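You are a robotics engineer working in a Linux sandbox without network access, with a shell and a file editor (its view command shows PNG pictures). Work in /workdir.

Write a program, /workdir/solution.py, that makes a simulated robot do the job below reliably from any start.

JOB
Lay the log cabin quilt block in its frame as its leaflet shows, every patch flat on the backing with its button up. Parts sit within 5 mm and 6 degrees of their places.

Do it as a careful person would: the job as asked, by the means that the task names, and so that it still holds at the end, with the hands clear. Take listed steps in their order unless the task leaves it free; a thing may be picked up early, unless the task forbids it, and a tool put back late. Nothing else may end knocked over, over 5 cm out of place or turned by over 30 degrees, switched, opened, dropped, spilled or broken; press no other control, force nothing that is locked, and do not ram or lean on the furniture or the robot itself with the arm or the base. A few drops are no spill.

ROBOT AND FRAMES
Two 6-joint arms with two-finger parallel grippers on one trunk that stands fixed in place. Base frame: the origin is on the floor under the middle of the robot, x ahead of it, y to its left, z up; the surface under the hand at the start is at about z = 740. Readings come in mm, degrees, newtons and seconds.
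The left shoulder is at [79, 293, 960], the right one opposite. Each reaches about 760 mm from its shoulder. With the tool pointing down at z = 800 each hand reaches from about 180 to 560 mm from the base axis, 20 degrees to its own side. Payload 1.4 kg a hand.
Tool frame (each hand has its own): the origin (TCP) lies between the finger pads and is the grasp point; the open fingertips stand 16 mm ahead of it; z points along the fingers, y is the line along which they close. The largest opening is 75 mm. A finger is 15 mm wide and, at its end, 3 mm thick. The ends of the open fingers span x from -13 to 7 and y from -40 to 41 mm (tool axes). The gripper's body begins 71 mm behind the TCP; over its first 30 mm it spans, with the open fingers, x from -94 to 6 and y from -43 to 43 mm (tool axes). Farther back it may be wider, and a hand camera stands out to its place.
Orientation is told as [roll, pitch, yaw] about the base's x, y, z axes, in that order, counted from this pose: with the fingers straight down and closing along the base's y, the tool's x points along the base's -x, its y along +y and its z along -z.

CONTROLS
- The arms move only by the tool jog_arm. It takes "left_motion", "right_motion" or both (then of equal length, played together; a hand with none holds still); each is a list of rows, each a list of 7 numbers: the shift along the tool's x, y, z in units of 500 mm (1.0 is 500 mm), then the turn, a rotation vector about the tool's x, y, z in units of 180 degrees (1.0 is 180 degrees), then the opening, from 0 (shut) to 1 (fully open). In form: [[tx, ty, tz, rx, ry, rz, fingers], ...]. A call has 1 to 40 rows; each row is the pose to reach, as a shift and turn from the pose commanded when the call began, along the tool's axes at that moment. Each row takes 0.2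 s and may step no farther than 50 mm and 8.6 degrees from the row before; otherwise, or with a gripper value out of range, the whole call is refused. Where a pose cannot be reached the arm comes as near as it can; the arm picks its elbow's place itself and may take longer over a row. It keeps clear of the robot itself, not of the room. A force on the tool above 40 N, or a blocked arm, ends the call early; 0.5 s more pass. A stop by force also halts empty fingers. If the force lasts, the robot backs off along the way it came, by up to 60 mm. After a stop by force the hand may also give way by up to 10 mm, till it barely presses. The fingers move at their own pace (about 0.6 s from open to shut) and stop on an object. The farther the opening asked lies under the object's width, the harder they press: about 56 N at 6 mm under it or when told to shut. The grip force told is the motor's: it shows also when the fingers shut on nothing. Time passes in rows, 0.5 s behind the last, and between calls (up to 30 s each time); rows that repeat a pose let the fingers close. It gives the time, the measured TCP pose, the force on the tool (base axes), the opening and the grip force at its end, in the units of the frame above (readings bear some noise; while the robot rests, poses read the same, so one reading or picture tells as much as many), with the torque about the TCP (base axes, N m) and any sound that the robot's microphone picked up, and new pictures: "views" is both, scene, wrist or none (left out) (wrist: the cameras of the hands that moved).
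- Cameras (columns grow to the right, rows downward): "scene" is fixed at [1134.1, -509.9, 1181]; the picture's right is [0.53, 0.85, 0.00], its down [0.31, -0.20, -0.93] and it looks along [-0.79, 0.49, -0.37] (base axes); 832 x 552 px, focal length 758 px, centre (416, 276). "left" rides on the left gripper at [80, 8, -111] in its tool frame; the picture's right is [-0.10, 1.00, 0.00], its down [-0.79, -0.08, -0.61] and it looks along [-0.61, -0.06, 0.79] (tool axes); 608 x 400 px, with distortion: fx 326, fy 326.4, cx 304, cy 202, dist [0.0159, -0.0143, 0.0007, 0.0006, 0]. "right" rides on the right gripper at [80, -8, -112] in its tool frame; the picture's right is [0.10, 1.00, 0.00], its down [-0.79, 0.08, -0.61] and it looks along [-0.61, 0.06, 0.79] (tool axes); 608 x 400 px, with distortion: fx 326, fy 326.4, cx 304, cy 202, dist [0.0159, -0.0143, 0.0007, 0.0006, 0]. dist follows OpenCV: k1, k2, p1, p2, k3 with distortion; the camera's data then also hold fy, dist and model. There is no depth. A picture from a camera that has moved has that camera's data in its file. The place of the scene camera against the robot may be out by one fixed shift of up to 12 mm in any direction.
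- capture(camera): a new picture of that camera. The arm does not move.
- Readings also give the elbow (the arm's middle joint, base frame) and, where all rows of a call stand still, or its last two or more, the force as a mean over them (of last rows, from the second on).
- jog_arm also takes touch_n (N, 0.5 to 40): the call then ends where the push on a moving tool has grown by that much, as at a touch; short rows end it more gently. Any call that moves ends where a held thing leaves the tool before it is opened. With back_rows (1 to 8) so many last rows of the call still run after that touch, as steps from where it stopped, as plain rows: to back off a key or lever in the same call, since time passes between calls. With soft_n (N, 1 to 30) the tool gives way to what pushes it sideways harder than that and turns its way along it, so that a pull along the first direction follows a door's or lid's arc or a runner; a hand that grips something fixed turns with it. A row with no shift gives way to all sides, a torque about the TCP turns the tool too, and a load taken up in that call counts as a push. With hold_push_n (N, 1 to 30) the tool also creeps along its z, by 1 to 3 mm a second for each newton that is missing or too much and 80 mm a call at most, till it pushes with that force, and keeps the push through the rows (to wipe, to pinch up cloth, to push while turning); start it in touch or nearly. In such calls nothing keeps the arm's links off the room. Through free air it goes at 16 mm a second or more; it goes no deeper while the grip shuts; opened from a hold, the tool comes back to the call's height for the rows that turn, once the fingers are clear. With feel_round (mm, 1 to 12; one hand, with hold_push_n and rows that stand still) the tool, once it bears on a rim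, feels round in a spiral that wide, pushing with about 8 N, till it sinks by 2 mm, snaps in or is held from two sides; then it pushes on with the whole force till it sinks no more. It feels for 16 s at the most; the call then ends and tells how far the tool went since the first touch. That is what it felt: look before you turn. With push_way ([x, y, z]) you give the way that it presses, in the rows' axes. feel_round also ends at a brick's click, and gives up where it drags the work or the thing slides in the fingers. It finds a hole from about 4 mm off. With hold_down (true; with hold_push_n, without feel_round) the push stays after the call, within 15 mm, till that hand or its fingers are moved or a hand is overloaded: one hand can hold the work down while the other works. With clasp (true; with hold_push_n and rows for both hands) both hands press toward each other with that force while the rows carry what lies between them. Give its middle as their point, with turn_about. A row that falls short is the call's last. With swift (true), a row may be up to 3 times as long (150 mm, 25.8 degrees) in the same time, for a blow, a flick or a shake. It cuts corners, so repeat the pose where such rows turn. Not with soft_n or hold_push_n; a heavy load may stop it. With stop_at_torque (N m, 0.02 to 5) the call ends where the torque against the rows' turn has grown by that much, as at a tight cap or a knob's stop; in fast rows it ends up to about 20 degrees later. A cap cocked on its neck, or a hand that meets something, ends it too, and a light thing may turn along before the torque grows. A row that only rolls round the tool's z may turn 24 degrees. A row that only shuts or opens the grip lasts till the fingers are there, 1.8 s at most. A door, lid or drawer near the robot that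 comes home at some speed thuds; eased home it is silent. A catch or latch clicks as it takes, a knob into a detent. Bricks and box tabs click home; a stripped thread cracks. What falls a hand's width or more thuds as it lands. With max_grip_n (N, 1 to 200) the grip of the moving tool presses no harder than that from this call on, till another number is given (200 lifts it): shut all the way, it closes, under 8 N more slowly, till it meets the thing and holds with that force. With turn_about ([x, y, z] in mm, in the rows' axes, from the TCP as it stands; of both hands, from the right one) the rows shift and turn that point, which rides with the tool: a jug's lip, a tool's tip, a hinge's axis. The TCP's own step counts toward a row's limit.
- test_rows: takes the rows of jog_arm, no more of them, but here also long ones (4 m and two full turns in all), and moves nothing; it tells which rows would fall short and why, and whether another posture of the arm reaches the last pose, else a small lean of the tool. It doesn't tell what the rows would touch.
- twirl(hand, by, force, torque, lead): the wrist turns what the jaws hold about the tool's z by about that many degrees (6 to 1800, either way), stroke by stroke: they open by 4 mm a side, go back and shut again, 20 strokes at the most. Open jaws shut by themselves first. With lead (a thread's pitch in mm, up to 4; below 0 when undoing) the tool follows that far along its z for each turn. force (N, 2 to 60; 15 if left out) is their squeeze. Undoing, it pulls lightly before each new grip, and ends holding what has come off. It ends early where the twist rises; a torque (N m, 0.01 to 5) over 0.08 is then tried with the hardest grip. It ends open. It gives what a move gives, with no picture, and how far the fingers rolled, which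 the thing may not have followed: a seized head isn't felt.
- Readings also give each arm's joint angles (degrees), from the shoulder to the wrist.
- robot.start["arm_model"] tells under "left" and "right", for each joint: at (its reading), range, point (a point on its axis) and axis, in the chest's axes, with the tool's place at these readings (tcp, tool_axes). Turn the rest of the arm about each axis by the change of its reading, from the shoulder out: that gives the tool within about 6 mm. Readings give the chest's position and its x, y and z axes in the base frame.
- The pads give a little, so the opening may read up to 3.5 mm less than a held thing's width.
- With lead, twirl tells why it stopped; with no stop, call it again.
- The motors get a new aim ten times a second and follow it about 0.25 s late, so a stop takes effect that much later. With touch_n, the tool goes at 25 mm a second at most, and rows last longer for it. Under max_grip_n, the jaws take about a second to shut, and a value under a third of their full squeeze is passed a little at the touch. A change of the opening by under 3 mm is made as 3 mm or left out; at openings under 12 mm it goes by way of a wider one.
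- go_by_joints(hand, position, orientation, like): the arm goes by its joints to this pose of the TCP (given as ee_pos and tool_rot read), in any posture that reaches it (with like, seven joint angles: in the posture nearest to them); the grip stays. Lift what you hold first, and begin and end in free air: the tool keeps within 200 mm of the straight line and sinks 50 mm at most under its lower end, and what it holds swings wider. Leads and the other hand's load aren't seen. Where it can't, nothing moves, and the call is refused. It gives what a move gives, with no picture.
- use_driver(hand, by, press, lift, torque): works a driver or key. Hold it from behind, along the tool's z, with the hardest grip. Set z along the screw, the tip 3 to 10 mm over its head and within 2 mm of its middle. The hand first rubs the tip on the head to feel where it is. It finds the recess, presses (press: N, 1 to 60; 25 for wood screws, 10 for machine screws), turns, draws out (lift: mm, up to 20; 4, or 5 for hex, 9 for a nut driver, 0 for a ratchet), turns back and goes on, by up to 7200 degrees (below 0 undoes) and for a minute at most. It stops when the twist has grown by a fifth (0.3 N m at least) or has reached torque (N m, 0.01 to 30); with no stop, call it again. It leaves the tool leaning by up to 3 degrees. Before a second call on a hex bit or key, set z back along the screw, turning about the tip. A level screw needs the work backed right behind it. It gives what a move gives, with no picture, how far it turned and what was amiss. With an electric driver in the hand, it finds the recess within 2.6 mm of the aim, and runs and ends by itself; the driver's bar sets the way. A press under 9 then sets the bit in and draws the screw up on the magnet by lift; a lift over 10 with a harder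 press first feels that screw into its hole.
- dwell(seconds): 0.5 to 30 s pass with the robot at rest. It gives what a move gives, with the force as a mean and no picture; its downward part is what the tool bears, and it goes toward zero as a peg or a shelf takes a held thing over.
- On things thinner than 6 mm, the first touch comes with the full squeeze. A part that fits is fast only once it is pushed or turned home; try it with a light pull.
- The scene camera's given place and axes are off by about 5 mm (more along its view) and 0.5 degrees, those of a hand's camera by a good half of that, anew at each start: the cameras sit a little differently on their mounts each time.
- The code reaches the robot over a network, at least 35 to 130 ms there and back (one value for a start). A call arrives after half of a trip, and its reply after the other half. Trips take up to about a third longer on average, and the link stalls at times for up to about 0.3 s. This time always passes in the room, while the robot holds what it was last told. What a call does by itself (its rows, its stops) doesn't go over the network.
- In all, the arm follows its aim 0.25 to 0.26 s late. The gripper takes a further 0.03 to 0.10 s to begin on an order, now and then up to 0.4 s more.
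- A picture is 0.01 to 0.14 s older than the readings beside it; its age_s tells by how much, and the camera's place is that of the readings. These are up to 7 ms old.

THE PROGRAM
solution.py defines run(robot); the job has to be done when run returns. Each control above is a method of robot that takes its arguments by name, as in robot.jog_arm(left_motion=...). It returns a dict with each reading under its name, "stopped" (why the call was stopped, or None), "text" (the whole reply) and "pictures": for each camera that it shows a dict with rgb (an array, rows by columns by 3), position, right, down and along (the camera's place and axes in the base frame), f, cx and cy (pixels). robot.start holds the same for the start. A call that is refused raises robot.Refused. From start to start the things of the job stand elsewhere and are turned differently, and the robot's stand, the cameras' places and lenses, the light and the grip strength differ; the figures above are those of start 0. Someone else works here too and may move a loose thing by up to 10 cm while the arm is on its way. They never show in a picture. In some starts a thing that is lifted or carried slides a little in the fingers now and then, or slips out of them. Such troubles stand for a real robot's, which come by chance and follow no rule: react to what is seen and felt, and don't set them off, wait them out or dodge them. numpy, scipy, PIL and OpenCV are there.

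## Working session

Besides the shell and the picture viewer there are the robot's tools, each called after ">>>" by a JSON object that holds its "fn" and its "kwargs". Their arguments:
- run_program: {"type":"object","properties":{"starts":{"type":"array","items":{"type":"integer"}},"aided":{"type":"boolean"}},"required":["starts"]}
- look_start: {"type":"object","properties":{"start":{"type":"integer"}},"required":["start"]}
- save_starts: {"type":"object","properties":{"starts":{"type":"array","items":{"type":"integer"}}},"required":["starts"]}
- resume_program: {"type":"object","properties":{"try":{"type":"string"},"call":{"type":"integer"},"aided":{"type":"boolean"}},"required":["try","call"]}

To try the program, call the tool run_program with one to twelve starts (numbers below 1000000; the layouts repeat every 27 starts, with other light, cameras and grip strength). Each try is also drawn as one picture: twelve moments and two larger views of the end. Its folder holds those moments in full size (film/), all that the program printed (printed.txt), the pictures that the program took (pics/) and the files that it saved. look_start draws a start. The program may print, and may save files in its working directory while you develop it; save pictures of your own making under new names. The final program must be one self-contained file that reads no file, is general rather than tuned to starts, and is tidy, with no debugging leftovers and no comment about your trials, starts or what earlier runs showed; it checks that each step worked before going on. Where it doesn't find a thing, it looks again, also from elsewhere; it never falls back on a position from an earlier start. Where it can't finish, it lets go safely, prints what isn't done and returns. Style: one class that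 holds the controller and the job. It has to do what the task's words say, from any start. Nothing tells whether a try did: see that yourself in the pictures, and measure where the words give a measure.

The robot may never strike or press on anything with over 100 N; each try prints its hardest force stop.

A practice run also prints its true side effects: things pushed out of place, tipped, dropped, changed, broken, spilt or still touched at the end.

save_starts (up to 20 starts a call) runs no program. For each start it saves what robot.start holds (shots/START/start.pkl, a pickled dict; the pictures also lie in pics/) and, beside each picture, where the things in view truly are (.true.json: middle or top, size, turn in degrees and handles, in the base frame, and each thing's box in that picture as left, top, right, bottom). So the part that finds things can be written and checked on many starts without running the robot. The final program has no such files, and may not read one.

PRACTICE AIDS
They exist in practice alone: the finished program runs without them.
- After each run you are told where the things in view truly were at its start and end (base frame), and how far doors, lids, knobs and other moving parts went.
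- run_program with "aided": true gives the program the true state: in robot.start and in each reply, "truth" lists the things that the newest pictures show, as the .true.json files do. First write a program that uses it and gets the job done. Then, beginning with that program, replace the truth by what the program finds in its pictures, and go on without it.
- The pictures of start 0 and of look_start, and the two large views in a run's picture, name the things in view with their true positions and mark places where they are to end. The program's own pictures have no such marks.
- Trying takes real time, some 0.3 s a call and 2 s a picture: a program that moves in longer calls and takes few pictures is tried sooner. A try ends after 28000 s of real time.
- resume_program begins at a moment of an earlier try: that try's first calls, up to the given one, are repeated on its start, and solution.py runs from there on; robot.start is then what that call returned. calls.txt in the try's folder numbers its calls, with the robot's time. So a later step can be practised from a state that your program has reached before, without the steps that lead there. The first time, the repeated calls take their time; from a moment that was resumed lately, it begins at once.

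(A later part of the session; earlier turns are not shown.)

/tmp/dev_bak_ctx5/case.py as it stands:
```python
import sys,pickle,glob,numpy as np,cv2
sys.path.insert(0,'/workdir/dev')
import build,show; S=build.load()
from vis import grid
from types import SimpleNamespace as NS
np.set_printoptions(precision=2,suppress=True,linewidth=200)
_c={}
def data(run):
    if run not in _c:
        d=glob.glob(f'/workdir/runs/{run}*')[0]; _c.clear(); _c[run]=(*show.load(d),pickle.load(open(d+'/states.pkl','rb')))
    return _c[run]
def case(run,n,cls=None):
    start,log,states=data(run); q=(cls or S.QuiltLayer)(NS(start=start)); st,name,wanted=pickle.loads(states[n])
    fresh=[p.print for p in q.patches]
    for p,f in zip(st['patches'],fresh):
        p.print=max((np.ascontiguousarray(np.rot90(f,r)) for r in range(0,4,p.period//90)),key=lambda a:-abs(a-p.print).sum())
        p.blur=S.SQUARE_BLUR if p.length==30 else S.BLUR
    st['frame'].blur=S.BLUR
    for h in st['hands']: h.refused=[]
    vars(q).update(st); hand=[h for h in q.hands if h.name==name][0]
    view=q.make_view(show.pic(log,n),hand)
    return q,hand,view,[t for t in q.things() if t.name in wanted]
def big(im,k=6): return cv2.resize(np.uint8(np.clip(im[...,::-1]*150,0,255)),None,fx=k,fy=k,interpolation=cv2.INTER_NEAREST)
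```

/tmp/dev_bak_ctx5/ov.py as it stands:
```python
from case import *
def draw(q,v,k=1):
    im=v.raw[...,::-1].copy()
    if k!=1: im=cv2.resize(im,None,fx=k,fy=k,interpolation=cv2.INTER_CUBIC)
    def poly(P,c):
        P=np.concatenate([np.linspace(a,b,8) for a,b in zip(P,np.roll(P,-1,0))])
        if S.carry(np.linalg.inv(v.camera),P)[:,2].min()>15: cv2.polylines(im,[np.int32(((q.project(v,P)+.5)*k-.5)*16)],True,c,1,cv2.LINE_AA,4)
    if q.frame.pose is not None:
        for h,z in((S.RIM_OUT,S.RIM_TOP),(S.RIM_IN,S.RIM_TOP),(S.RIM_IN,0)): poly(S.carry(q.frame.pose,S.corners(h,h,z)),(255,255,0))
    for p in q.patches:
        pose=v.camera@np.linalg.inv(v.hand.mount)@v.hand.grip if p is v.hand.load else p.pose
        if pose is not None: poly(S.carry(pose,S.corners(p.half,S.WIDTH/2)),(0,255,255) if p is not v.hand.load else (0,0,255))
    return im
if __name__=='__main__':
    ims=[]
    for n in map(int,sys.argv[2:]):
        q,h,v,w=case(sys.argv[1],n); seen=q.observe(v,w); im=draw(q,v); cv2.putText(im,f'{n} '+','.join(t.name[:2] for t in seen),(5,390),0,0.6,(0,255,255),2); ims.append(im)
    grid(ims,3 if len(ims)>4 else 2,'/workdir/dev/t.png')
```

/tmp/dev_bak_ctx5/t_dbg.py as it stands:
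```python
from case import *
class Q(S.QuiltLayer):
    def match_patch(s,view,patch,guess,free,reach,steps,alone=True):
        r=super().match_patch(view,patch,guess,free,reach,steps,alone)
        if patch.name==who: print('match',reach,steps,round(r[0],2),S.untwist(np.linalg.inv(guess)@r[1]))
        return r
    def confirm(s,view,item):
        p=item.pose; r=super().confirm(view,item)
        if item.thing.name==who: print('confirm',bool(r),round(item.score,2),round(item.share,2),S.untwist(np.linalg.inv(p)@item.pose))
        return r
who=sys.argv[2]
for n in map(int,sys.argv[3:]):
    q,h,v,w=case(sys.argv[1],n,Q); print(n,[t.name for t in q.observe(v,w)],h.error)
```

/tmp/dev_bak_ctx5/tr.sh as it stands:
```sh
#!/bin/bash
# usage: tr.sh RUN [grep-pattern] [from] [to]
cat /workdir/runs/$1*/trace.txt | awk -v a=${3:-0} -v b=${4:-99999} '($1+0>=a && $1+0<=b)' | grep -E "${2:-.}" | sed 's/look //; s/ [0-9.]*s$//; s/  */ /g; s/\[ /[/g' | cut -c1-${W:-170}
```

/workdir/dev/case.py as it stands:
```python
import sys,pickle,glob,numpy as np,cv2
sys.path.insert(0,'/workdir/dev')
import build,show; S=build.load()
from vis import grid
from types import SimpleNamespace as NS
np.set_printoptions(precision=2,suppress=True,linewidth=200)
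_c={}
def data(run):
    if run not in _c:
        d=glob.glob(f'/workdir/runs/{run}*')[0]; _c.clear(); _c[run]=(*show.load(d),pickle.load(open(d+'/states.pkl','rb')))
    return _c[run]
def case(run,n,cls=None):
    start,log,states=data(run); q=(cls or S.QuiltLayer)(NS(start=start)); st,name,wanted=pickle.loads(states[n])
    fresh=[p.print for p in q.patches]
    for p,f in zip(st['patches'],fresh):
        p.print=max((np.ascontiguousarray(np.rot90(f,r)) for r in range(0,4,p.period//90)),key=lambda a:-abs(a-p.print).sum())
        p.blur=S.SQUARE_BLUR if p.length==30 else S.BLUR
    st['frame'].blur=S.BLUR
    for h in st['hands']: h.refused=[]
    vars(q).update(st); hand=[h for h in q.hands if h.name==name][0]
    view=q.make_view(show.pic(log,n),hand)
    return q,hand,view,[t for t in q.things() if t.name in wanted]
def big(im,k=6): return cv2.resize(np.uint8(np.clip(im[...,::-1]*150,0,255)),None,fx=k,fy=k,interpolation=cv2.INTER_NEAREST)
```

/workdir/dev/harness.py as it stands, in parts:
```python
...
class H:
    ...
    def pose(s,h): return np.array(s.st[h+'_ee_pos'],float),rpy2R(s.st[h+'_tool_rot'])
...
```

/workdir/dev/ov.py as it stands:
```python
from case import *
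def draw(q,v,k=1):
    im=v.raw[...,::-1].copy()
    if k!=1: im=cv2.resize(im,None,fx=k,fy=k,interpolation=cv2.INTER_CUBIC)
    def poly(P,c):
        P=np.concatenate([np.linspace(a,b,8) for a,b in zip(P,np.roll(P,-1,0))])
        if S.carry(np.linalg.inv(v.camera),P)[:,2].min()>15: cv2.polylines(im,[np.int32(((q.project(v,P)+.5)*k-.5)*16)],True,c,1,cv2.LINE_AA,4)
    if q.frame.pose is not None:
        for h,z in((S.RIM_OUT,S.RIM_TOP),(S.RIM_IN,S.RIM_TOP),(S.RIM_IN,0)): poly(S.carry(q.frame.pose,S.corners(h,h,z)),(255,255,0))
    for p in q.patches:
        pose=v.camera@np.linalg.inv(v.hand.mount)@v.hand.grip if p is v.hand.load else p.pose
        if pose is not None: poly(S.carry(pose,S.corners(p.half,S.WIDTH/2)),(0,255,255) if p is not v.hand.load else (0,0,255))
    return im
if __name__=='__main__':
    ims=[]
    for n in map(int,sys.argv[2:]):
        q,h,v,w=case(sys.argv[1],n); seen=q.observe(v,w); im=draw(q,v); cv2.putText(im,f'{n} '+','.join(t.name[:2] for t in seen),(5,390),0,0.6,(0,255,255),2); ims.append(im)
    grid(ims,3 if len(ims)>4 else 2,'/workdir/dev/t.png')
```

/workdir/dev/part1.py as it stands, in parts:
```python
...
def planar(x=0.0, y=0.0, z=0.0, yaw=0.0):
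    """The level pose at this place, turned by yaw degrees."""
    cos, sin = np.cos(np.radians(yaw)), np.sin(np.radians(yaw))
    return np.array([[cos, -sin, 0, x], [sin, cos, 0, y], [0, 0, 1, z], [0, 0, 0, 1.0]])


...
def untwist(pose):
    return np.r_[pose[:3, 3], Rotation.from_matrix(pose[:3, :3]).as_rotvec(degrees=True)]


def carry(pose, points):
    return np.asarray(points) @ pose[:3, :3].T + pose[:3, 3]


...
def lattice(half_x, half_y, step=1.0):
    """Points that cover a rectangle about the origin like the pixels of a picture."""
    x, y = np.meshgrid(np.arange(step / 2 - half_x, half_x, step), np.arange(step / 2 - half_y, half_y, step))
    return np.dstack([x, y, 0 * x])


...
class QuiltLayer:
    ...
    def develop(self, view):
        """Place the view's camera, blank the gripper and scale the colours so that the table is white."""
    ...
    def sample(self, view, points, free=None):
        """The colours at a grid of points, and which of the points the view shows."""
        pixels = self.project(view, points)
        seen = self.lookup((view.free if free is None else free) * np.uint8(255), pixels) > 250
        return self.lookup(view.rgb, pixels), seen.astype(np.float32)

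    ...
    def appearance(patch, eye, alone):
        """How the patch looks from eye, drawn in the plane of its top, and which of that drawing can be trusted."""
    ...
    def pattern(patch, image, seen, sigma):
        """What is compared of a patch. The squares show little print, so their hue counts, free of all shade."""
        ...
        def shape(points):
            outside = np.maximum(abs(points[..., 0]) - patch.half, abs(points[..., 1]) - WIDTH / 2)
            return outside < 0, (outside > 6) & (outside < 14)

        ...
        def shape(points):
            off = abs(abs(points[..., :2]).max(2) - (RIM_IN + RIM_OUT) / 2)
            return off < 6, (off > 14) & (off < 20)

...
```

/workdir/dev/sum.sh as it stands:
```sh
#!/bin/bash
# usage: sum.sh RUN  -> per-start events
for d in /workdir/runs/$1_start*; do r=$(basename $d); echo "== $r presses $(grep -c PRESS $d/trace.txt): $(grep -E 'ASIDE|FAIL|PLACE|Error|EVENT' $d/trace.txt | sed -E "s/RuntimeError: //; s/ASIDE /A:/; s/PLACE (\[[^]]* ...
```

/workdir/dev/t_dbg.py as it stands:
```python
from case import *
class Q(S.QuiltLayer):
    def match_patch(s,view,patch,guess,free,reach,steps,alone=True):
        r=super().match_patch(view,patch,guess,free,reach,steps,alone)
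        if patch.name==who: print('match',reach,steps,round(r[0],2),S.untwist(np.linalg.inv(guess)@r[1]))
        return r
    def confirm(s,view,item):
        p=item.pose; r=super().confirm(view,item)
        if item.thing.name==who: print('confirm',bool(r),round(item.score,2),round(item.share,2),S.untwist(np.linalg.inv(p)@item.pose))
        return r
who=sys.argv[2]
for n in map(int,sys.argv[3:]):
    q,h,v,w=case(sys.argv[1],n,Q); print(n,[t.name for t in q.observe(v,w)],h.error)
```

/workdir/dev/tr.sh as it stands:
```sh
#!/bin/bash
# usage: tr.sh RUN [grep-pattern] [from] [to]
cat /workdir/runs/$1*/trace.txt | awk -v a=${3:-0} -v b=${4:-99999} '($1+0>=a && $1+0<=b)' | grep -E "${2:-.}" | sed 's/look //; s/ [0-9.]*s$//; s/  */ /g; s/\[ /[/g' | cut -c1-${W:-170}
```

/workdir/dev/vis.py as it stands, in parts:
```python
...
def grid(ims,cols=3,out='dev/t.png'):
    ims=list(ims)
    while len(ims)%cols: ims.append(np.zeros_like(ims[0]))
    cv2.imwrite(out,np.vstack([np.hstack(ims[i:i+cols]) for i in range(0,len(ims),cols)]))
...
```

>>> {"fn": "run_program", "kwargs": {"starts": [0,2,9,10,11,12,13,14,15,16,17,18], "aided": true}}

```text
start 0: the program ran to its end; ended at 641 s after 270 calls; force stops 0; side effects: none; picture: runs/020_start0/film.png
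truly, at the start (base frame, mm): quilt block frame middle [649.0, 75.0, 749.0], turned 22.0 degrees; square patch middle [191.0, 66.0, 753.0], turned -28.0 degrees; square patch middle [456.0, 123.0, 753.0], turned 19.0 degrees; strip patch middle [379.0, -18.0, 753.0], turned 10.0 degrees; strip patch middle [310.0, -140.0, 753.0], turned 104.0 degrees; strip patch middle [304.0, 111.0, 753.0], turned -20.0 degrees; strip patch middle [405.0, -160.0, 753.0], turned -69.0 degrees; strip patch middle [298.0, -27.0, 753.0], turned 29.0 degrees; strip patch middle [391.0, 119.0, 753.0], turned -10.0 degrees; strip patch middle [478.0, -11.0, 753.0], turned -8.0 degrees; quilt block leaflet middle [502.0, 321.0, 873.0], turned 0.0 degrees
truly, at the end (base frame, mm): quilt block frame middle [460.0, -204.0, 749.0], turned 22.0 degrees; square patch middle [460.0, -204.0, 761.0], turned -68.0 degrees; square patch middle [449.0, -177.0, 761.0], turned 22.0 degrees; strip patch middle [482.0, -179.0, 761.0], turned -158.0 degrees; strip patch middle [485.0, -226.0, 761.0], turned -68.0 degrees; strip patch middle [433.0, -215.0, 761.0], turned 22.0 degrees; strip patch middle [438.0, -148.0, 761.0], turned -68.0 degrees; strip patch middle [510.0, -167.0, 761.0], turned 22.0 degrees; strip patch middle [497.0, -253.0, 761.0], turned 112.0 degrees; strip patch middle [406.0, -227.0, 761.0], turned -158.0 degrees; quilt block leaflet middle [502.0, 321.0, 873.0], turned 0.0 degrees
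The block is laid.
270 calls 640 s

start 2: the program ran to its end; ended at 638 s after 278 calls; force stops 0; side effects: none; picture: runs/020_start2/film.png
truly, at the start (base frame, mm): quilt block frame middle [695.0, -64.0, 749.0], turned 166.0 degrees; square patch middle [435.0, -151.0, 753.0], turned -91.0 degrees; square patch middle [283.0, 136.0, 753.0], turned 19.0 degrees; strip patch middle [266.0, 263.0, 753.0], turned 69.0 degrees; strip patch middle [274.0, -154.0, 753.0], turned 173.0 degrees; strip patch middle [269.0, 26.0, 753.0], turned -31.0 degrees; strip patch middle [480.0, -93.0, 753.0], turned 104.0 degrees; strip patch middle [354.0, -171.0, 753.0], turned 159.0 degrees; strip patch middle [394.0, 94.0, 753.0], turned -16.0 degrees; strip patch middle [486.0, 52.0, 753.0], turned 13.0 degrees; quilt block leaflet middle [545.0, 274.0, 873.0], turned 0.0 degrees
truly, at the end (base frame, mm): quilt block frame middle [460.0, -263.0, 749.0], turned 166.0 degrees; square patch middle [460.0, -263.0, 761.0], turned -105.0 degrees; square patch middle [431.0, -255.0, 761.0], turned -105.0 degrees; strip patch middle [453.0, -230.0, 761.0], turned -105.0 degrees; strip patch middle [492.0, -255.0, 761.0], turned 165.0 degrees; strip patch middle [452.0, -291.0, 761.0], turned 75.0 degrees; strip patch middle [402.0, -247.0, 761.0], turned -15.0 degrees; strip patch middle [460.0, -201.0, 761.0], turned -105.0 degrees; strip patch middle [521.0, -263.0, 761.0], turned -15.0 degrees; strip patch middle [446.0, -321.0, 761.0], turned -105.0 degrees; quilt block leaflet middle [545.0, 274.0, 873.0], turned 0.0 degrees
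The block is laid.
278 calls 663 s

start 9: the program ran to its end; ended at 755 s after 326 calls; force stops 0; side effects: none; picture: runs/020_start9/film.png
truly, at the start (base frame, mm): quilt block frame middle [677.0, 82.0, 749.0], turned -94.0 degrees; square patch middle [293.0, 72.0, 753.0], turned -171.0 degrees; square patch middle [364.0, 110.0, 753.0], turned 5.0 degrees; strip patch middle [522.0, 202.0, 753.0], turned -71.0 degrees; strip patch middle [306.0, 228.0, 753.0], turned 6.0 degrees; strip patch middle [259.0, 334.0, 753.0], turned -131.0 degrees; strip patch middle [634.0, -159.0, 753.0], turned 98.0 degrees; strip patch middle [368.0, -17.0, 753.0], turned 0.0 degrees; strip patch middle [479.0, 4.0, 753.0], turned -129.0 degrees; strip patch middle [383.0, -135.0, 753.0], turned 69.0 degrees; quilt block leaflet middle [529.0, 381.0, 873.0], turned 0.0 degrees
truly, at the end (base frame, mm): quilt block frame middle [440.0, 61.0, 749.0], turned -89.0 degrees; square patch middle [440.0, 61.0, 761.0], turned -90.0 degrees; square patch middle [440.0, 90.0, 761.0], turned 90.0 degrees; strip patch middle [470.0, 76.0, 761.0], turned -180.0 degrees; strip patch middle [455.0, 31.0, 761.0], turned -89.0 degrees; strip patch middle [411.0, 61.0, 761.0], turned 0.0 degrees; strip patch middle [440.0, 121.0, 761.0], turned -89.0 degrees; strip patch middle [500.0, 77.0, 761.0], turned -180.0 degrees; strip patch middle [456.0, 1.0, 761.0], turned -89.0 degrees; strip patch middle [380.0, 60.0, 761.0], turned -179.0 degrees; quilt block leaflet middle [529.0, 381.0, 873.0], turned 0.0 degrees
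Trying again: the green was not where expected.
Trying again: the blue is out of this grip's reach.
The block is laid.
326 calls 712 s

start 10: the program ran to its end; ended at 601 s after 267 calls; force stops 0; side effects: none; picture: runs/020_start10/film.png
truly, at the start (base frame, mm): quilt block frame middle [639.0, 107.0, 749.0], turned 90.0 degrees; square patch middle [431.0, 225.0, 753.0], turned 130.0 degrees; square patch middle [439.0, -154.0, 753.0], turned -95.0 degrees; strip patch middle [391.0, 105.0, 753.0], turned 10.0 degrees; strip patch middle [280.0, 128.0, 753.0], turned -25.0 degrees; strip patch middle [303.0, -146.0, 753.0], turned 172.0 degrees; strip patch middle [556.0, -79.0, 753.0], turned 67.0 degrees; strip patch middle [310.0, 3.0, 753.0], turned -128.0 degrees; strip patch middle [237.0, 328.0, 753.0], turned -171.0 degrees; strip patch middle [459.0, 73.0, 753.0], turned -166.0 degrees; quilt block leaflet middle [532.0, 373.0, 873.0], turned 0.0 degrees
truly, at the end (base frame, mm): quilt block frame middle [349.0, 68.0, 749.0], turned 91.0 degrees; square patch middle [349.0, 69.0, 761.0], turned 90.0 degrees; square patch middle [349.0, 98.0, 761.0], turned -90.0 degrees; strip patch middle [379.0, 84.0, 761.0], turned 0.0 degrees; strip patch middle [365.0, 39.0, 761.0], turned -90.0 degrees; strip patch middle [320.0, 69.0, 761.0], turned -180.0 degrees; strip patch middle [350.0, 129.0, 761.0], turned 90.0 degrees; strip patch middle [409.0, 85.0, 761.0], turned 0.0 degrees; strip patch middle [365.0, 10.0, 761.0], turned -89.0 degrees; strip patch middle [289.0, 67.0, 761.0], turned 1.0 degrees; quilt block leaflet middle [532.0, 373.0, 873.0], turned 0.0 degrees
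The block is laid.
267 calls 595 s

start 11: the program ran to its end; ended at 245 s after 107 calls; force stops 0; side effects: none; picture: runs/020_start11/film.png
truly, at the start (base frame, mm): quilt block frame middle [709.0, -20.0, 749.0], turned 111.0 degrees; square patch middle [683.0, 152.0, 753.0], turned 153.0 degrees; square patch middle [304.0, -172.0, 753.0], turned -132.0 degrees; strip patch middle [344.0, -33.0, 753.0], turned -127.0 degrees; strip patch middle [416.0, -187.0, 753.0], turned 89.0 degrees; strip patch middle [325.0, 62.0, 753.0], turned 65.0 degrees; strip patch middle [515.0, 19.0, 753.0], turned -64.0 degrees; strip patch middle [428.0, 3.0, 753.0], turned -3.0 degrees; strip patch middle [319.0, 197.0, 753.0], turned -33.0 degrees; strip patch middle [472.0, 113.0, 753.0], turned -96.0 degrees; quilt block leaflet middle [629.0, 294.0, 873.0], turned 3.0 degrees
truly, at the end (base frame, mm): quilt block frame middle [466.0, -179.0, 749.0], turned 124.0 degrees; square patch middle [683.0, 152.0, 753.0], turned 153.0 degrees; square patch middle [370.0, -299.0, 753.0], turned -152.0 degrees; strip patch middle [344.0, -33.0, 753.0], turned -127.0 degrees; strip patch middle [314.0, -99.0, 753.0], turned 90.0 degrees; strip patch middle [325.0, 62.0, 753.0], turned 65.0 degrees; strip patch middle [310.0, -264.0, 753.0], turned 1.0 degrees; strip patch middle [428.0, 3.0, 753.0], turned -3.0 degrees; strip patch middle [319.0, 197.0, 753.0], turned -33.0 degrees; strip patch middle [472.0, 113.0, 753.0], turned -96.0 degrees; quilt block leaflet middle [629.0, 294.0, 873.0], turned 3.0 degrees
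Trying again: the red was not where expected.
Trying again: the red was not where expected.
Trying again: the red was not where expected.
Trying again: the red was not where expected.
Trying again: the red was not where expected.
Not done: the red was not where expected. Patches not in their places: red, yellow, white, teal, blue, pink, cream, green, purple.
107 calls 272 s

start 12: the program ran to its end; ended at 632 s after 279 calls; force stops 0; side effects: none; picture: runs/020_start12/film.png
truly, at the start (base frame, mm): quilt block frame middle [640.0, -143.0, 749.0], turned 2.0 degrees; square patch middle [304.0, -153.0, 753.0], turned -69.0 degrees; square patch middle [270.0, 113.0, 753.0], turned 171.0 degrees; strip patch middle [478.0, -217.0, 753.0], turned -98.0 degrees; strip patch middle [332.0, 44.0, 753.0], turned -110.0 degrees; strip patch middle [434.0, 59.0, 753.0], turned -110.0 degrees; strip patch middle [441.0, -72.0, 753.0], turned 4.0 degrees; strip patch middle [286.0, -89.0, 753.0], turned -101.0 degrees; strip patch middle [666.0, 45.0, 753.0], turned -34.0 degrees; strip patch middle [535.0, 63.0, 753.0], turned 8.0 degrees; quilt block leaflet middle [552.0, 274.0, 873.0], turned 0.0 degrees
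truly, at the end (base frame, mm): quilt block frame middle [372.0, -280.0, 749.0], turned 3.0 degrees; square patch middle [373.0, -279.0, 761.0], turned -176.0 degrees; square patch middle [371.0, -250.0, 761.0], turned -86.0 degrees; strip patch middle [401.0, -263.0, 761.0], turned -176.0 degrees; strip patch middle [390.0, -308.0, 761.0], turned -86.0 degrees; strip patch middle [343.0, -281.0, 761.0], turned 3.0 degrees; strip patch middle [370.0, -220.0, 761.0], turned 94.0 degrees; strip patch middle [432.0, -261.0, 761.0], turned -177.0 degrees; strip patch middle [391.0, -338.0, 761.0], turned -87.0 degrees; strip patch middle [313.0, -283.0, 761.0], turned 3.0 degrees; quilt block leaflet middle [552.0, 274.0, 873.0], turned 0.0 degrees
The block is laid.
279 calls 641 s

start 13: the program ran to its end; ended at 557 s after 250 calls; force stops 0; side effects: none; picture: runs/020_start13/film.png
truly, at the start (base frame, mm): quilt block frame middle [665.0, -5.0, 749.0], turned -15.0 degrees; square patch middle [503.0, -195.0, 753.0], turned 141.0 degrees; square patch middle [419.0, -100.0, 753.0], turned 65.0 degrees; strip patch middle [636.0, -190.0, 753.0], turned 116.0 degrees; strip patch middle [338.0, 173.0, 753.0], turned -174.0 degrees; strip patch middle [289.0, -9.0, 753.0], turned 167.0 degrees; strip patch middle [284.0, -178.0, 753.0], turned 59.0 degrees; strip patch middle [270.0, 206.0, 753.0], turned -176.0 degrees; strip patch middle [417.0, 18.0, 753.0], turned -31.0 degrees; strip patch middle [502.0, -10.0, 753.0], turned 5.0 degrees; quilt block leaflet middle [594.0, 271.0, 873.0], turned -1.0 degrees
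truly, at the end (base frame, mm): quilt block frame middle [490.0, -262.0, 749.0], turned -14.0 degrees; square patch middle [490.0, -262.0, 761.0], turned -14.0 degrees; square patch middle [461.0, -255.0, 761.0], turned 166.0 degrees; strip patch middle [483.0, -230.0, 761.0], turned -104.0 degrees; strip patch middle [522.0, -255.0, 761.0], turned 166.0 degrees; strip patch middle [482.0, -291.0, 761.0], turned -104.0 degrees; strip patch middle [432.0, -247.0, 761.0], turned -14.0 degrees; strip patch middle [490.0, -200.0, 761.0], turned 75.0 degrees; strip patch middle [552.0, -262.0, 761.0], turned -14.0 degrees; strip patch middle [475.0, -320.0, 761.0], turned -105.0 degrees; quilt block leaflet middle [594.0, 271.0, 873.0], turned -1.0 degrees
solution.py:1549: RuntimeWarning: invalid value encountered in arccos
  s.say("LAY", patch.name, hand.name, f"tilt {np.degrees(np.arccos(-a[0][2, 2])):.0f} yaw {heading(a[0]):.0f}")
The block is laid.
250 calls 573 s

start 14: the program ran to its end; ended at 629 s after 291 calls; force stops 0; side effects: none; picture: runs/020_start14/film.png
truly, at the start (base frame, mm): quilt block frame middle [747.0, -150.0, 749.0], turned -63.0 degrees; square patch middle [531.0, -172.0, 753.0], turned -15.0 degrees; square patch middle [423.0, -121.0, 753.0], turned -49.0 degrees; strip patch middle [309.0, -32.0, 753.0], turned -104.0 degrees; strip patch middle [495.0, -265.0, 753.0], turned -21.0 degrees; strip patch middle [399.0, -29.0, 753.0], turned -4.0 degrees; strip patch middle [365.0, -250.0, 753.0], turned -27.0 degrees; strip patch middle [625.0, -349.0, 753.0], turned 82.0 degrees; strip patch middle [513.0, -76.0, 753.0], turned -6.0 degrees; strip patch middle [574.0, -45.0, 753.0], turned -2.0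 degrees
truly, at the end (base frame, mm): quilt block frame middle [427.0, -265.0, 749.0], turned -61.0 degrees; square patch middle [427.0, -265.0, 761.0], turned 28.0 degrees; square patch middle [413.0, -239.0, 761.0], turned -152.0 degrees; strip patch middle [446.0, -238.0, 761.0], turned -152.0 degrees; strip patch middle [455.0, -284.0, 761.0], turned -62.0 degrees; strip patch middle [401.0, -279.0, 761.0], turned 29.0 degrees; strip patch middle [399.0, -212.0, 761.0], turned -62.0 degrees; strip patch middle [473.0, -223.0, 761.0], turned 28.0 degrees; strip patch middle [469.0, -310.0, 761.0], turned 119.0 degrees; strip patch middle [374.0, -294.0, 761.0], turned -151.0 degrees; quilt block leaflet middle [657.0, 158.0, 873.0], turned 3.0 degrees
Trying again: the frame is out of this grip's reach.
The block is laid.
291 calls 626 s

start 15: the program ran to its end; ended at 867 s after 368 calls; force stops 0; side effects: none; picture: runs/020_start15/film.png
truly, at the start (base frame, mm): quilt block frame middle [578.0, -105.0, 749.0], turned 99.0 degrees; square patch middle [547.0, 31.0, 753.0], turned 164.0 degrees; square patch middle [465.0, 105.0, 753.0], turned 123.0 degrees; strip patch middle [180.0, 152.0, 753.0], turned -123.0 degrees; strip patch middle [284.0, -123.0, 753.0], turned 162.0 degrees; strip patch middle [199.0, 23.0, 753.0], turned -137.0 degrees; strip patch middle [370.0, -99.0, 753.0], turned 26.0 degrees; strip patch middle [294.0, -14.0, 753.0], turned 1.0 degrees; strip patch middle [343.0, 64.0, 753.0], turned 1.0 degrees; strip patch middle [339.0, -208.0, 753.0], turned -83.0 degrees; quilt block leaflet middle [491.0, 270.0, 873.0], turned 1.0 degrees
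truly, at the end (base frame, mm): quilt block frame middle [363.0, -263.0, 749.0], turned 101.0 degrees; square patch middle [363.0, -262.0, 761.0], turned 101.0 degrees; square patch middle [357.0, -233.0, 761.0], turned 101.0 degrees; strip patch middle [389.0, -242.0, 761.0], turned 11.0 degrees; strip patch middle [383.0, -288.0, 761.0], turned 101.0 degrees; strip patch middle [334.0, -268.0, 761.0], turned -169.0 degrees; strip patch middle [352.0, -204.0, 761.0], turned 101.0 degrees; strip patch middle [419.0, -237.0, 761.0], turned 10.0 degrees; strip patch middle [389.0, -319.0, 761.0], turned 101.0 degrees; strip patch middle [304.0, -275.0, 761.0], turned -169.0 degrees; quilt block leaflet middle [491.0, 270.0, 873.0], turned 1.0 degrees
Trying again: the right arm fell short (out of reach).
Trying again: the left arm fell short (out of reach).
Trying again: the white was not where expected.
Trying again: the right arm fell short (out of reach).
The block is laid.
368 calls 761 s

start 16: the program ran to its end; ended at 572 s after 249 calls; force stops 0; side effects: none; picture: runs/020_start16/film.png
truly, at the start (base frame, mm): quilt block frame middle [619.0, 32.0, 749.0], turned -1.0 degrees; square patch middle [541.0, 157.0, 753.0], turned -180.0 degrees; square patch middle [203.0, 79.0, 753.0], turned 6.0 degrees; strip patch middle [264.0, -48.0, 753.0], turned -36.0 degrees; strip patch middle [624.0, -177.0, 753.0], turned 77.0 degrees; strip patch middle [244.0, 178.0, 753.0], turned -162.0 degrees; strip patch middle [437.0, -111.0, 753.0], turned 95.0 degrees; strip patch middle [270.0, -148.0, 753.0], turned -127.0 degrees; strip patch middle [360.0, 152.0, 753.0], turned -122.0 degrees; strip patch middle [418.0, 21.0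, 753.0], turned -32.0 degrees; quilt block leaflet middle [560.0, 311.0, 873.0], turned -1.0 degrees
truly, at the end (base frame, mm): quilt block frame middle [423.0, -219.0, 749.0], turned -1.0 degrees; square patch middle [423.0, -218.0, 761.0], turned 179.0 degrees; square patch middle [423.0, -189.0, 761.0], turned 89.0 degrees; strip patch middle [452.0, -204.0, 761.0], turned -1.0 degrees; strip patch middle [437.0, -248.0, 761.0], turned 89.0 degrees; strip patch middle [393.0, -217.0, 761.0], turned 179.0 degrees; strip patch middle [424.0, -158.0, 761.0], turned 89.0 degrees; strip patch middle [483.0, -204.0, 761.0], turned 179.0 degrees; strip patch middle [437.0, -278.0, 761.0], turned -91.0 degrees; strip patch middle [363.0, -217.0, 761.0], turned 179.0 degrees; quilt block leaflet middle [560.0, 311.0, 873.0], turned -1.0 degrees
Trying again: the cream is out of this grip's reach.
The block is laid.
249 calls 577 s

start 17: the program ran to its end; ended at 581 s after 257 calls; force stops 0; side effects: none; picture: runs/020_start17/film.png
truly, at the start (base frame, mm): quilt block frame middle [710.0, -121.0, 749.0], turned 176.0 degrees; square patch middle [415.0, 24.0, 753.0], turned 101.0 degrees; square patch middle [304.0, 56.0, 753.0], turned 118.0 degrees; strip patch middle [369.0, -190.0, 753.0], turned -96.0 degrees; strip patch middle [602.0, 63.0, 753.0], turned 81.0 degrees; strip patch middle [476.0, -193.0, 753.0], turned -133.0 degrees; strip patch middle [453.0, -66.0, 753.0], turned 1.0 degrees; strip patch middle [241.0, -55.0, 753.0], turned -9.0 degrees; strip patch middle [410.0, 128.0, 753.0], turned 70.0 degrees; strip patch middle [521.0, 43.0, 753.0], turned 11.0 degrees; quilt block leaflet middle [528.0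, 281.0, 873.0], turned -1.0 degrees
truly, at the end (base frame, mm): quilt block frame middle [488.0, -282.0, 749.0], turned 175.0 degrees; square patch middle [488.0, -282.0, 761.0], turned 85.0 degrees; square patch middle [459.0, -279.0, 761.0], turned -5.0 degrees; strip patch middle [476.0, -251.0, 761.0], turned -95.0 degrees; strip patch middle [519.0, -269.0, 761.0], turned 175.0 degrees; strip patch middle [485.0, -311.0, 761.0], turned -95.0 degrees; strip patch middle [429.0, -276.0, 761.0], turned 175.0 degrees; strip patch middle [478.0, -221.0, 761.0], turned 85.0 degrees; strip patch middle [550.0, -271.0, 761.0], turned -5.0 degrees; strip patch middle [483.0, -341.0, 761.0], turned 85.0 degrees; quilt block leaflet middle [528.0, 281.0, 873.0], turned -1.0 degrees
Trying again: the pink was not where expected.
The block is laid.
257 calls 590 s

start 18: the program ran to its end; ended at 621 s after 267 calls; force stops 0; side effects: none; picture: runs/020_start18/film.png
truly, at the start (base frame, mm): quilt block frame middle [691.0, 74.0, 749.0], turned -151.0 degrees; square patch middle [563.0, -188.0, 753.0], turned -11.0 degrees; square patch middle [532.0, -94.0, 753.0], turned -78.0 degrees; strip patch middle [282.0, -147.0, 753.0], turned -36.0 degrees; strip patch middle [321.0, 176.0, 753.0], turned -4.0 degrees; strip patch middle [516.0, 70.0, 753.0], turned -1.0 degrees; strip patch middle [371.0, -191.0, 753.0], turned 157.0 degrees; strip patch middle [428.0, 62.0, 753.0], turned 135.0 degrees; strip patch middle [483.0, 168.0, 753.0], turned -80.0 degrees; strip patch middle [272.0, 144.0, 753.0], turned -1.0 degrees; quilt block leaflet middle [545.0, 324.0, 873.0], turned 0.0 degrees
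truly, at the end (base frame, mm): quilt block frame middle [398.0, -11.0, 749.0], turned -160.0 degrees; square patch middle [398.0, -11.0, 761.0], turned -161.0 degrees; square patch middle [388.0, 17.0, 761.0], turned -71.0 degrees; strip patch middle [421.0, 13.0, 761.0], turned -161.0 degrees; strip patch middle [422.0, -34.0, 761.0], turned -70.0 degrees; strip patch middle [370.0, -21.0, 761.0], turned -161.0 degrees; strip patch middle [378.0, 46.0, 761.0], turned -71.0 degrees; strip patch middle [449.0, 24.0, 761.0], turned -161.0 degrees; strip patch middle [432.0, -62.0, 761.0], turned 110.0 degrees; strip patch middle [342.0, -31.0, 761.0], turned 20.0 degrees; quilt block leaflet middle [545.0, 324.0, 873.0], turned 0.0 degrees
Trying again: the fingers missed the cream.
The block is laid.
267 calls 615 s
```

```bash
cd /workdir; ls runs/020_start18/film runs/020_start18/pics | head -30 | tr '\n' ' '; echo; dev/sum.sh 020
```

```text
runs/020_start18/film: 00_0s.png 01_26s.png 02_69s.png 03_97s.png 04_125s.png 05_158s.png 06_201s.png 07_259s.png 08_324s.png 09_406s.png 10_508s.png 11_621s.png  runs/020_start18/pics: 000_left.json 000_left.png 000_right.json 000_right.png 000_scene.json 000_scene.png 006_right.json 006_right.png 009_right.json 009_right.png 011_right.json 011_right.png 014_right.json 014_right.png 016_right.json 
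== 020_start0 presses 9: 22 P[ 465. -210.];22 A:pink;37 A:purple;54 A:teal;98 A:yellow;
== 020_start10 presses 9: 22 P[345.  60.];22 A:teal;36 A:cream;53 A:white;68 A:purple;
== 020_start11 presses 0: 22 P[ 465. -180.];22 A:teal;37 A:yellow;51 A:pink;80 A:red;83 FAIL the red was not where expected [aside, pick, approach, expect];87 A:red;89 FAIL the red was not where expected [aside, pick, approach, expect];91 A:red;93 FAIL the red was not where expected [aside, pick, approach, expect];95 A:red;97 FAIL the red was not where expected [aside, pick, approach, expect];99 A:red;101 FAIL the red was not where expected [
== 020_start12 presses 13: 22 P[ 360. -285.];22 A:pink;37 A:white;198 A:green;234 A:purple;
== 020_start13 presses 9: 22 P[ 495. -270.];22 A:purple;39 A:red;53 A:white;
== 020_start14 presses 9: 22 P[ 375. -300.];22 A:pink;37 A:teal;51 A:red;65 A:green;79 A:purple;93 A:cream;111 FAIL the frame is out of this grips reach [bring_frame, approach];111 P[ 420. -270.];
== 020_start15 presses 11: 70 P[ 360. -270.];70 A:purple;84 A:pink;114 A:red;148 A:yellow;186 A:white;189 FAIL the right arm fell short (out of reach) [aside, pick, approach, lower, jog];191 A:white;195 FAIL the left arm fell short (out of reach) [aside, pick, approach, lower, jog];198 A:white;201 FAIL the white was not where expected [aside, pick, approach, expect];210 A:white;213 FAIL the right arm fell short (out of reach) [aside, pick, app
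== 020_start16 presses 9: 22 P[ 420. -240.];22 A:pink;38 A:cream;40 FAIL the cream is out of this grips reach [bring_frame, aside, pick, approach];40 P[ 435. -225.];40 A:teal;66 A:red;
== 020_start17 presses 9: 22 P[ 495. -285.];22 A:blue;104 A:teal;160 FAIL the pink was not where expected [lay, pick, approach, expect];219 A:purple;
== 020_start18 presses 9: 22 P[405. -15.];22 A:cream;28 FAIL the fingers missed the cream [bring_frame, aside, pick, shut_on];33 P[405. -15.];33 A:cream;48 A:blue;65 A:yellow;
== 020_start2 presses 12: 22 P[ 465. -270.];22 A:red;37 A:pink;52 A:purple;118 A:white;
== 020_start9 presses 9: 22 P[420.  30.];22 A:yellow;36 A:cream;50 A:green;53 FAIL the green was not where expected [bring_frame, aside, pick, approach, expect];62 P[435.  45.];62 A:green;77 A:white;180 A:blue;183 FAIL the blue is out of this grips reach [aside, pick, approach];185 A:blue;222 A:pink;
```

```bash
cd /workdir; dev/tr.sh 020_start11 . 76 96; echo; dev/tr.sh 020_start18 . 22 40; cd dev; python ov.py 020_start11 83 85 87 89
```

```text
80 r [424 -180 877] e[3.5 -2.7 3.2] op74.9 wh,fr frame[465.2 -174.9] 33.9
80 ASIDE red
83 l [681 155 826] e[1.5 1. -2. ] op24.1 red@[51.7 -2.8 51.7]
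83 FAIL RuntimeError: the red was not where expected ['set_aside', 'set_aside', 'pick', 'approach', 'expect']
83 RECOVER
85 l [525 154 903] e[1.5 1. -2. ] op74.9 red@[-103.4 6. 196.1]
87 l [507 123 897] e[1.9 1.1 -2.1] op74.9 re red@[-112.1 8.8 210. ]
87 ASIDE red
89 l [691 152 829] e[1.9 1.1 -2.1] op23.8 red@[51.5 1.6 56.7]
89 FAIL RuntimeError: the red was not where expected ['set_aside', 'set_aside', 'pick', 'approach', 'expect']
89 RECOVER
91 l [532 155 909] e[4.8 1.2 -2.4] op74.5 re red@[-101.7 2. 202.8]
91 ASIDE red
93 l [691 152 823] e[4.8 1.2 -2.4] op23.8 red@[50.1 -3.3 49.3]
93 FAIL RuntimeError: the red was not where expected ['set_aside', 'set_aside', 'pick', 'approach', 'expect']
93 RECOVER
95 l [534 151 906] e[6. 1.3 -2.4] op74.9 re red@[-101.7 8.1 199.7]
95 ASIDE red

22 l [226 230 880] e[3.3 2.1 -3.9] op75.0 te,pu
22 l [358 153 891] e[2.8 1.8 -3.2] op75.0 te,cr,gr green@[-115.2 58.9 137.4]
22 l [473 107 919] e[2.7 1. -2.8] op75.0 bl
22 MAP [('fr', 696, 78, 30), ('re', 571, -188, 80), ('ye', 538, -93, 12), ('wh', 287, -145, 56), ('te', 324, 182, 82), ('bl', 518, 73, 86), ('pi', 368, -192, -112), ('cr'
22 PLACE [405. -15.] 14.877676148546588
22 ASIDE cream
24 l [425 60 824] e[0.2 1.3 -3.2] op24.2 ye,bl,cr cream@[-1.7 4.1 71.3]
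26 l [429 61 788] e[0.1 1.3 -3.2] op24.2 bl cream@[-0.2 0.3 34.7]
28 FAIL RuntimeError: the fingers missed the cream ['bring_frame', 'set_aside', 'set_aside', 'pick', 'shut_on']
28 RECOVER
33 l [392 103 876] e[1.7 1.5 -3. ] op74.7 cr,gr cream@[-58.8 -63.6 122.1]
33 PLACE [405. -15.] 14.877676148546588
33 ASIDE cream
36 r [379 19 825] e[0.4 1. -0.1] op24.0 bl,cr cream@[5.8 -3.5 72. ]
38 r [378 17 788] e[0.1 1. -0.1] op24.0 cr cream@[2. -2.1 35.3]
```

View /workdir/dev/t.png

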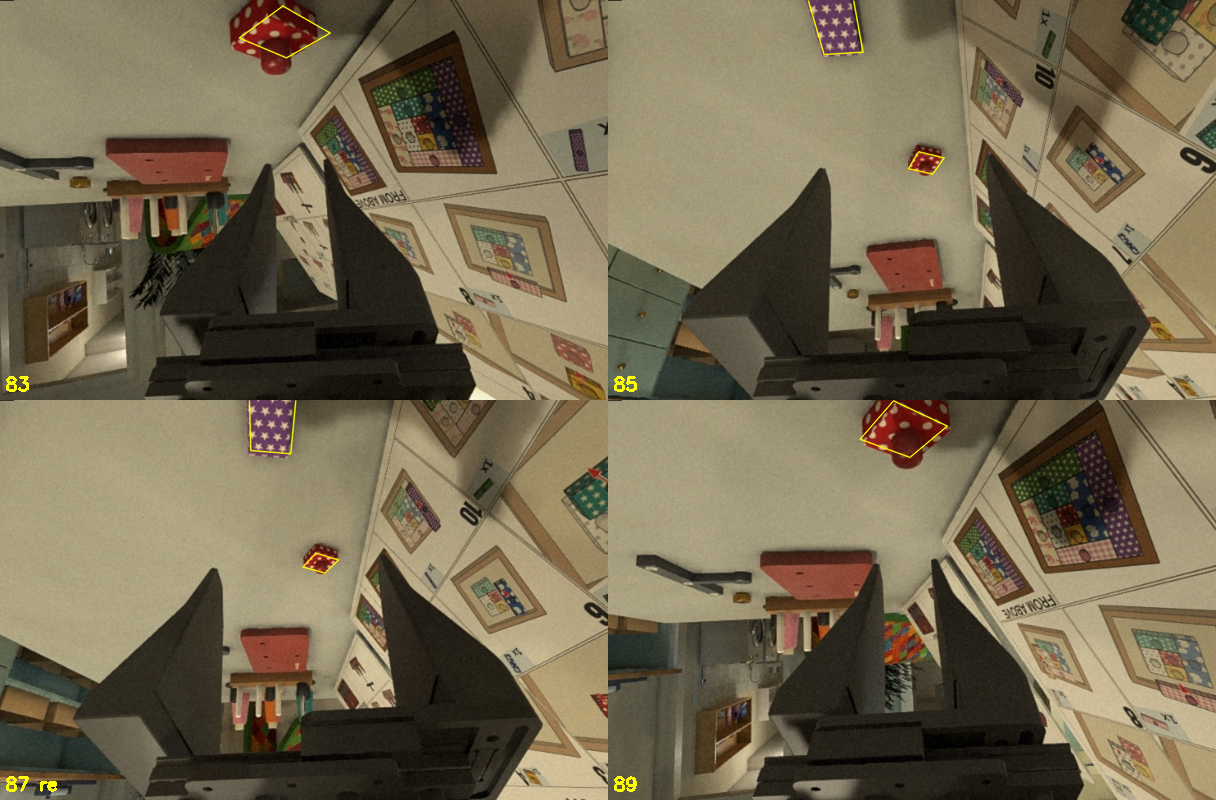

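```bash
cd /workdir/dev; python t_dbg.py 020_start11 red 83 89 | grep -v "^match 14 0" | head -40; cat > t_app.py <<'EOF'
from case import *
run,name=sys.argv[1:3]; ims=[]
for n in map(int,sys.argv[3:]):
    q,h,v,w=case(run,n); p=[p for p in q.patches if p.name==name][0]; q.develop(v)
    best=max((q.match_patch(v,p,p.pose@S.planar(yaw=f),v.free,14,6) for f in range(0,360,p.period)),key=lambda m:m[0]); pose=best[1]; print(best[0],S.untwist(np.linalg.inv(p.pose)@pose))
    m,a,pl=q.appearance(p,S.carry(np.linalg.inv(pose),v.camera[:3,3]),True); im,seen=q.sample(v,S.carry(pose,S.lattice(a.shape[1]/2,a.shape[0]/2)))
    ims+=[big(im*seen[...,None],4),big(m,4),big(im*(seen*a)[...,None],4),big(q.pattern(p,im,seen*a,1)+.5,4),big(q.pattern(p,m,seen*a,1.3)+.5,4)]
grid(ims,5,'/workdir/dev/t.png')
EOF
python t_app.py 020_start11 red 83 89 85
```

```text
match 30 6 0.61 [-1.67 10.    0.    0.    0.    0.  ]
match 30 6 0.44 [12.67  4.    0.    0.    0.    0.  ]
match 30 6 0.41 [-0.33 -7.33  0.    0.    0.    0.  ]
match 30 6 0.35 [ 10.16  13.31   0.     0.     0.   -50.  ]
confirm False 0.65 0.92 [ 3.57 -4.66  2.09  0.14  0.15  3.47]
match 15 0 0.74 [-1.33  1.67 -0.    0.    0.   -0.  ]
match 15 0 0.45 [ 5.    3.67  0.    0.   -0.   -0.  ]
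match 15 0 0.5 [-0.67  0.33 -0.   -0.    0.   -0.  ]
match 15 0 0.3 [-3.67 -1.   -0.   -0.    0.    0.  ]
confirm False 0.66 0.92 [ 1.79 -2.23  0.34  0.03  0.08  0.72]
match 30 6 0.48 [-8.33 16.67  0.    0.    0.    0.  ]
match 30 6 0.37 [19.67 10.    0.    0.    0.    0.  ]
match 30 6 0.33 [-22.04   5.32   0.     0.     0.   -33.33]
match 30 6 0.39 [31.75  5.94  0.    0.    0.   41.67]
confirm False 0.69 0.93 [  9.82 -10.88   6.82   0.08   0.09   3.38]
match 15 0 0.76 [-1.33  1.67  0.   -0.    0.    0.  ]
match 15 0 0.45 [ 4.67  3.33  0.    0.   -0.   -0.  ]
match 15 0 0.49 [-0.67  0.33  0.    0.   -0.   -0.  ]
match 15 0 0.31 [-3.67 -1.33  0.   -0.    0.    0.  ]
confirm False 0.65 0.92 [ 1.85 -2.3   0.38  0.09  0.07  0.21]
match 30 6 0.77 [4.33 3.   0.   0.   0.   0.  ]
match 30 6 0.42 [ 5.67 -2.67  0.    0.    0.    0.  ]
match 30 6 0.53 [-6.33 -1.33  0.    0.    0.    0.  ]
match 30 6 0.35 [ 15.86  18.96   0.     0.     0.   -50.  ]
confirm False 0.63 0.91 [-1.55  1.39 -2.35  0.2   0.26  4.12]
match 15 0 0.77 [-1.33  1.67  0.   -0.    0.    0.  ]
match 15 0 0.44 [ 5.33  3.67  0.   -0.   -0.    0.  ]
match 15 0 0.51 [-0.67  0.33  0.   -0.   -0.   -0.  ]
match 15 0 0.31 [-3.67 -1.33  0.    0.    0.    0.  ]
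confirm False 0.67 0.92 [ 1.04 -1.3  -0.16 -0.02 -0.02  0.05]
match 14 6 0.31 [ 6.45  0.54  0.    0.    0.   16.67]
match 14 6 0.35 [-0.76 -0.56  0.    0.    0.   -8.33]
match 14 6 0.54 [-0.22 -0.41  0.    0.    0.   16.67]
match 14 6 0.37 [-0.69  4.48  0.    0.    0.   -8.33]
confirm False 0.65 0.92 [ 3.85 -4.48  2.09  0.15  0.15  2.7 ]
match 15 0 0.74 [-1.33  1.67  0.   -0.    0.    0.  ]
match 15 0 0.45 [ 5.    3.67  0.   -0.   -0.   -0.  ]
match 15 0 0.5 [-0.67  0.33  0.   -0.    0.    0.  ]
match 15 0 0.3 [-3.67 -1.    0.   -0.    0.   -0.  ]
confirm False 0.66 0.92 [ 1.8  -2.24  0.35  0.03  0.08  0.67]
0.5955590325751444 [-1.67 10.    0.    0.    0.    0.  ]
0.6496696581157582 [-3.67  3.33  0.    0.    0.    0.  ]
0.7697322960584033 [0.33 2.67 0.   0.   0.   0.  ]
```

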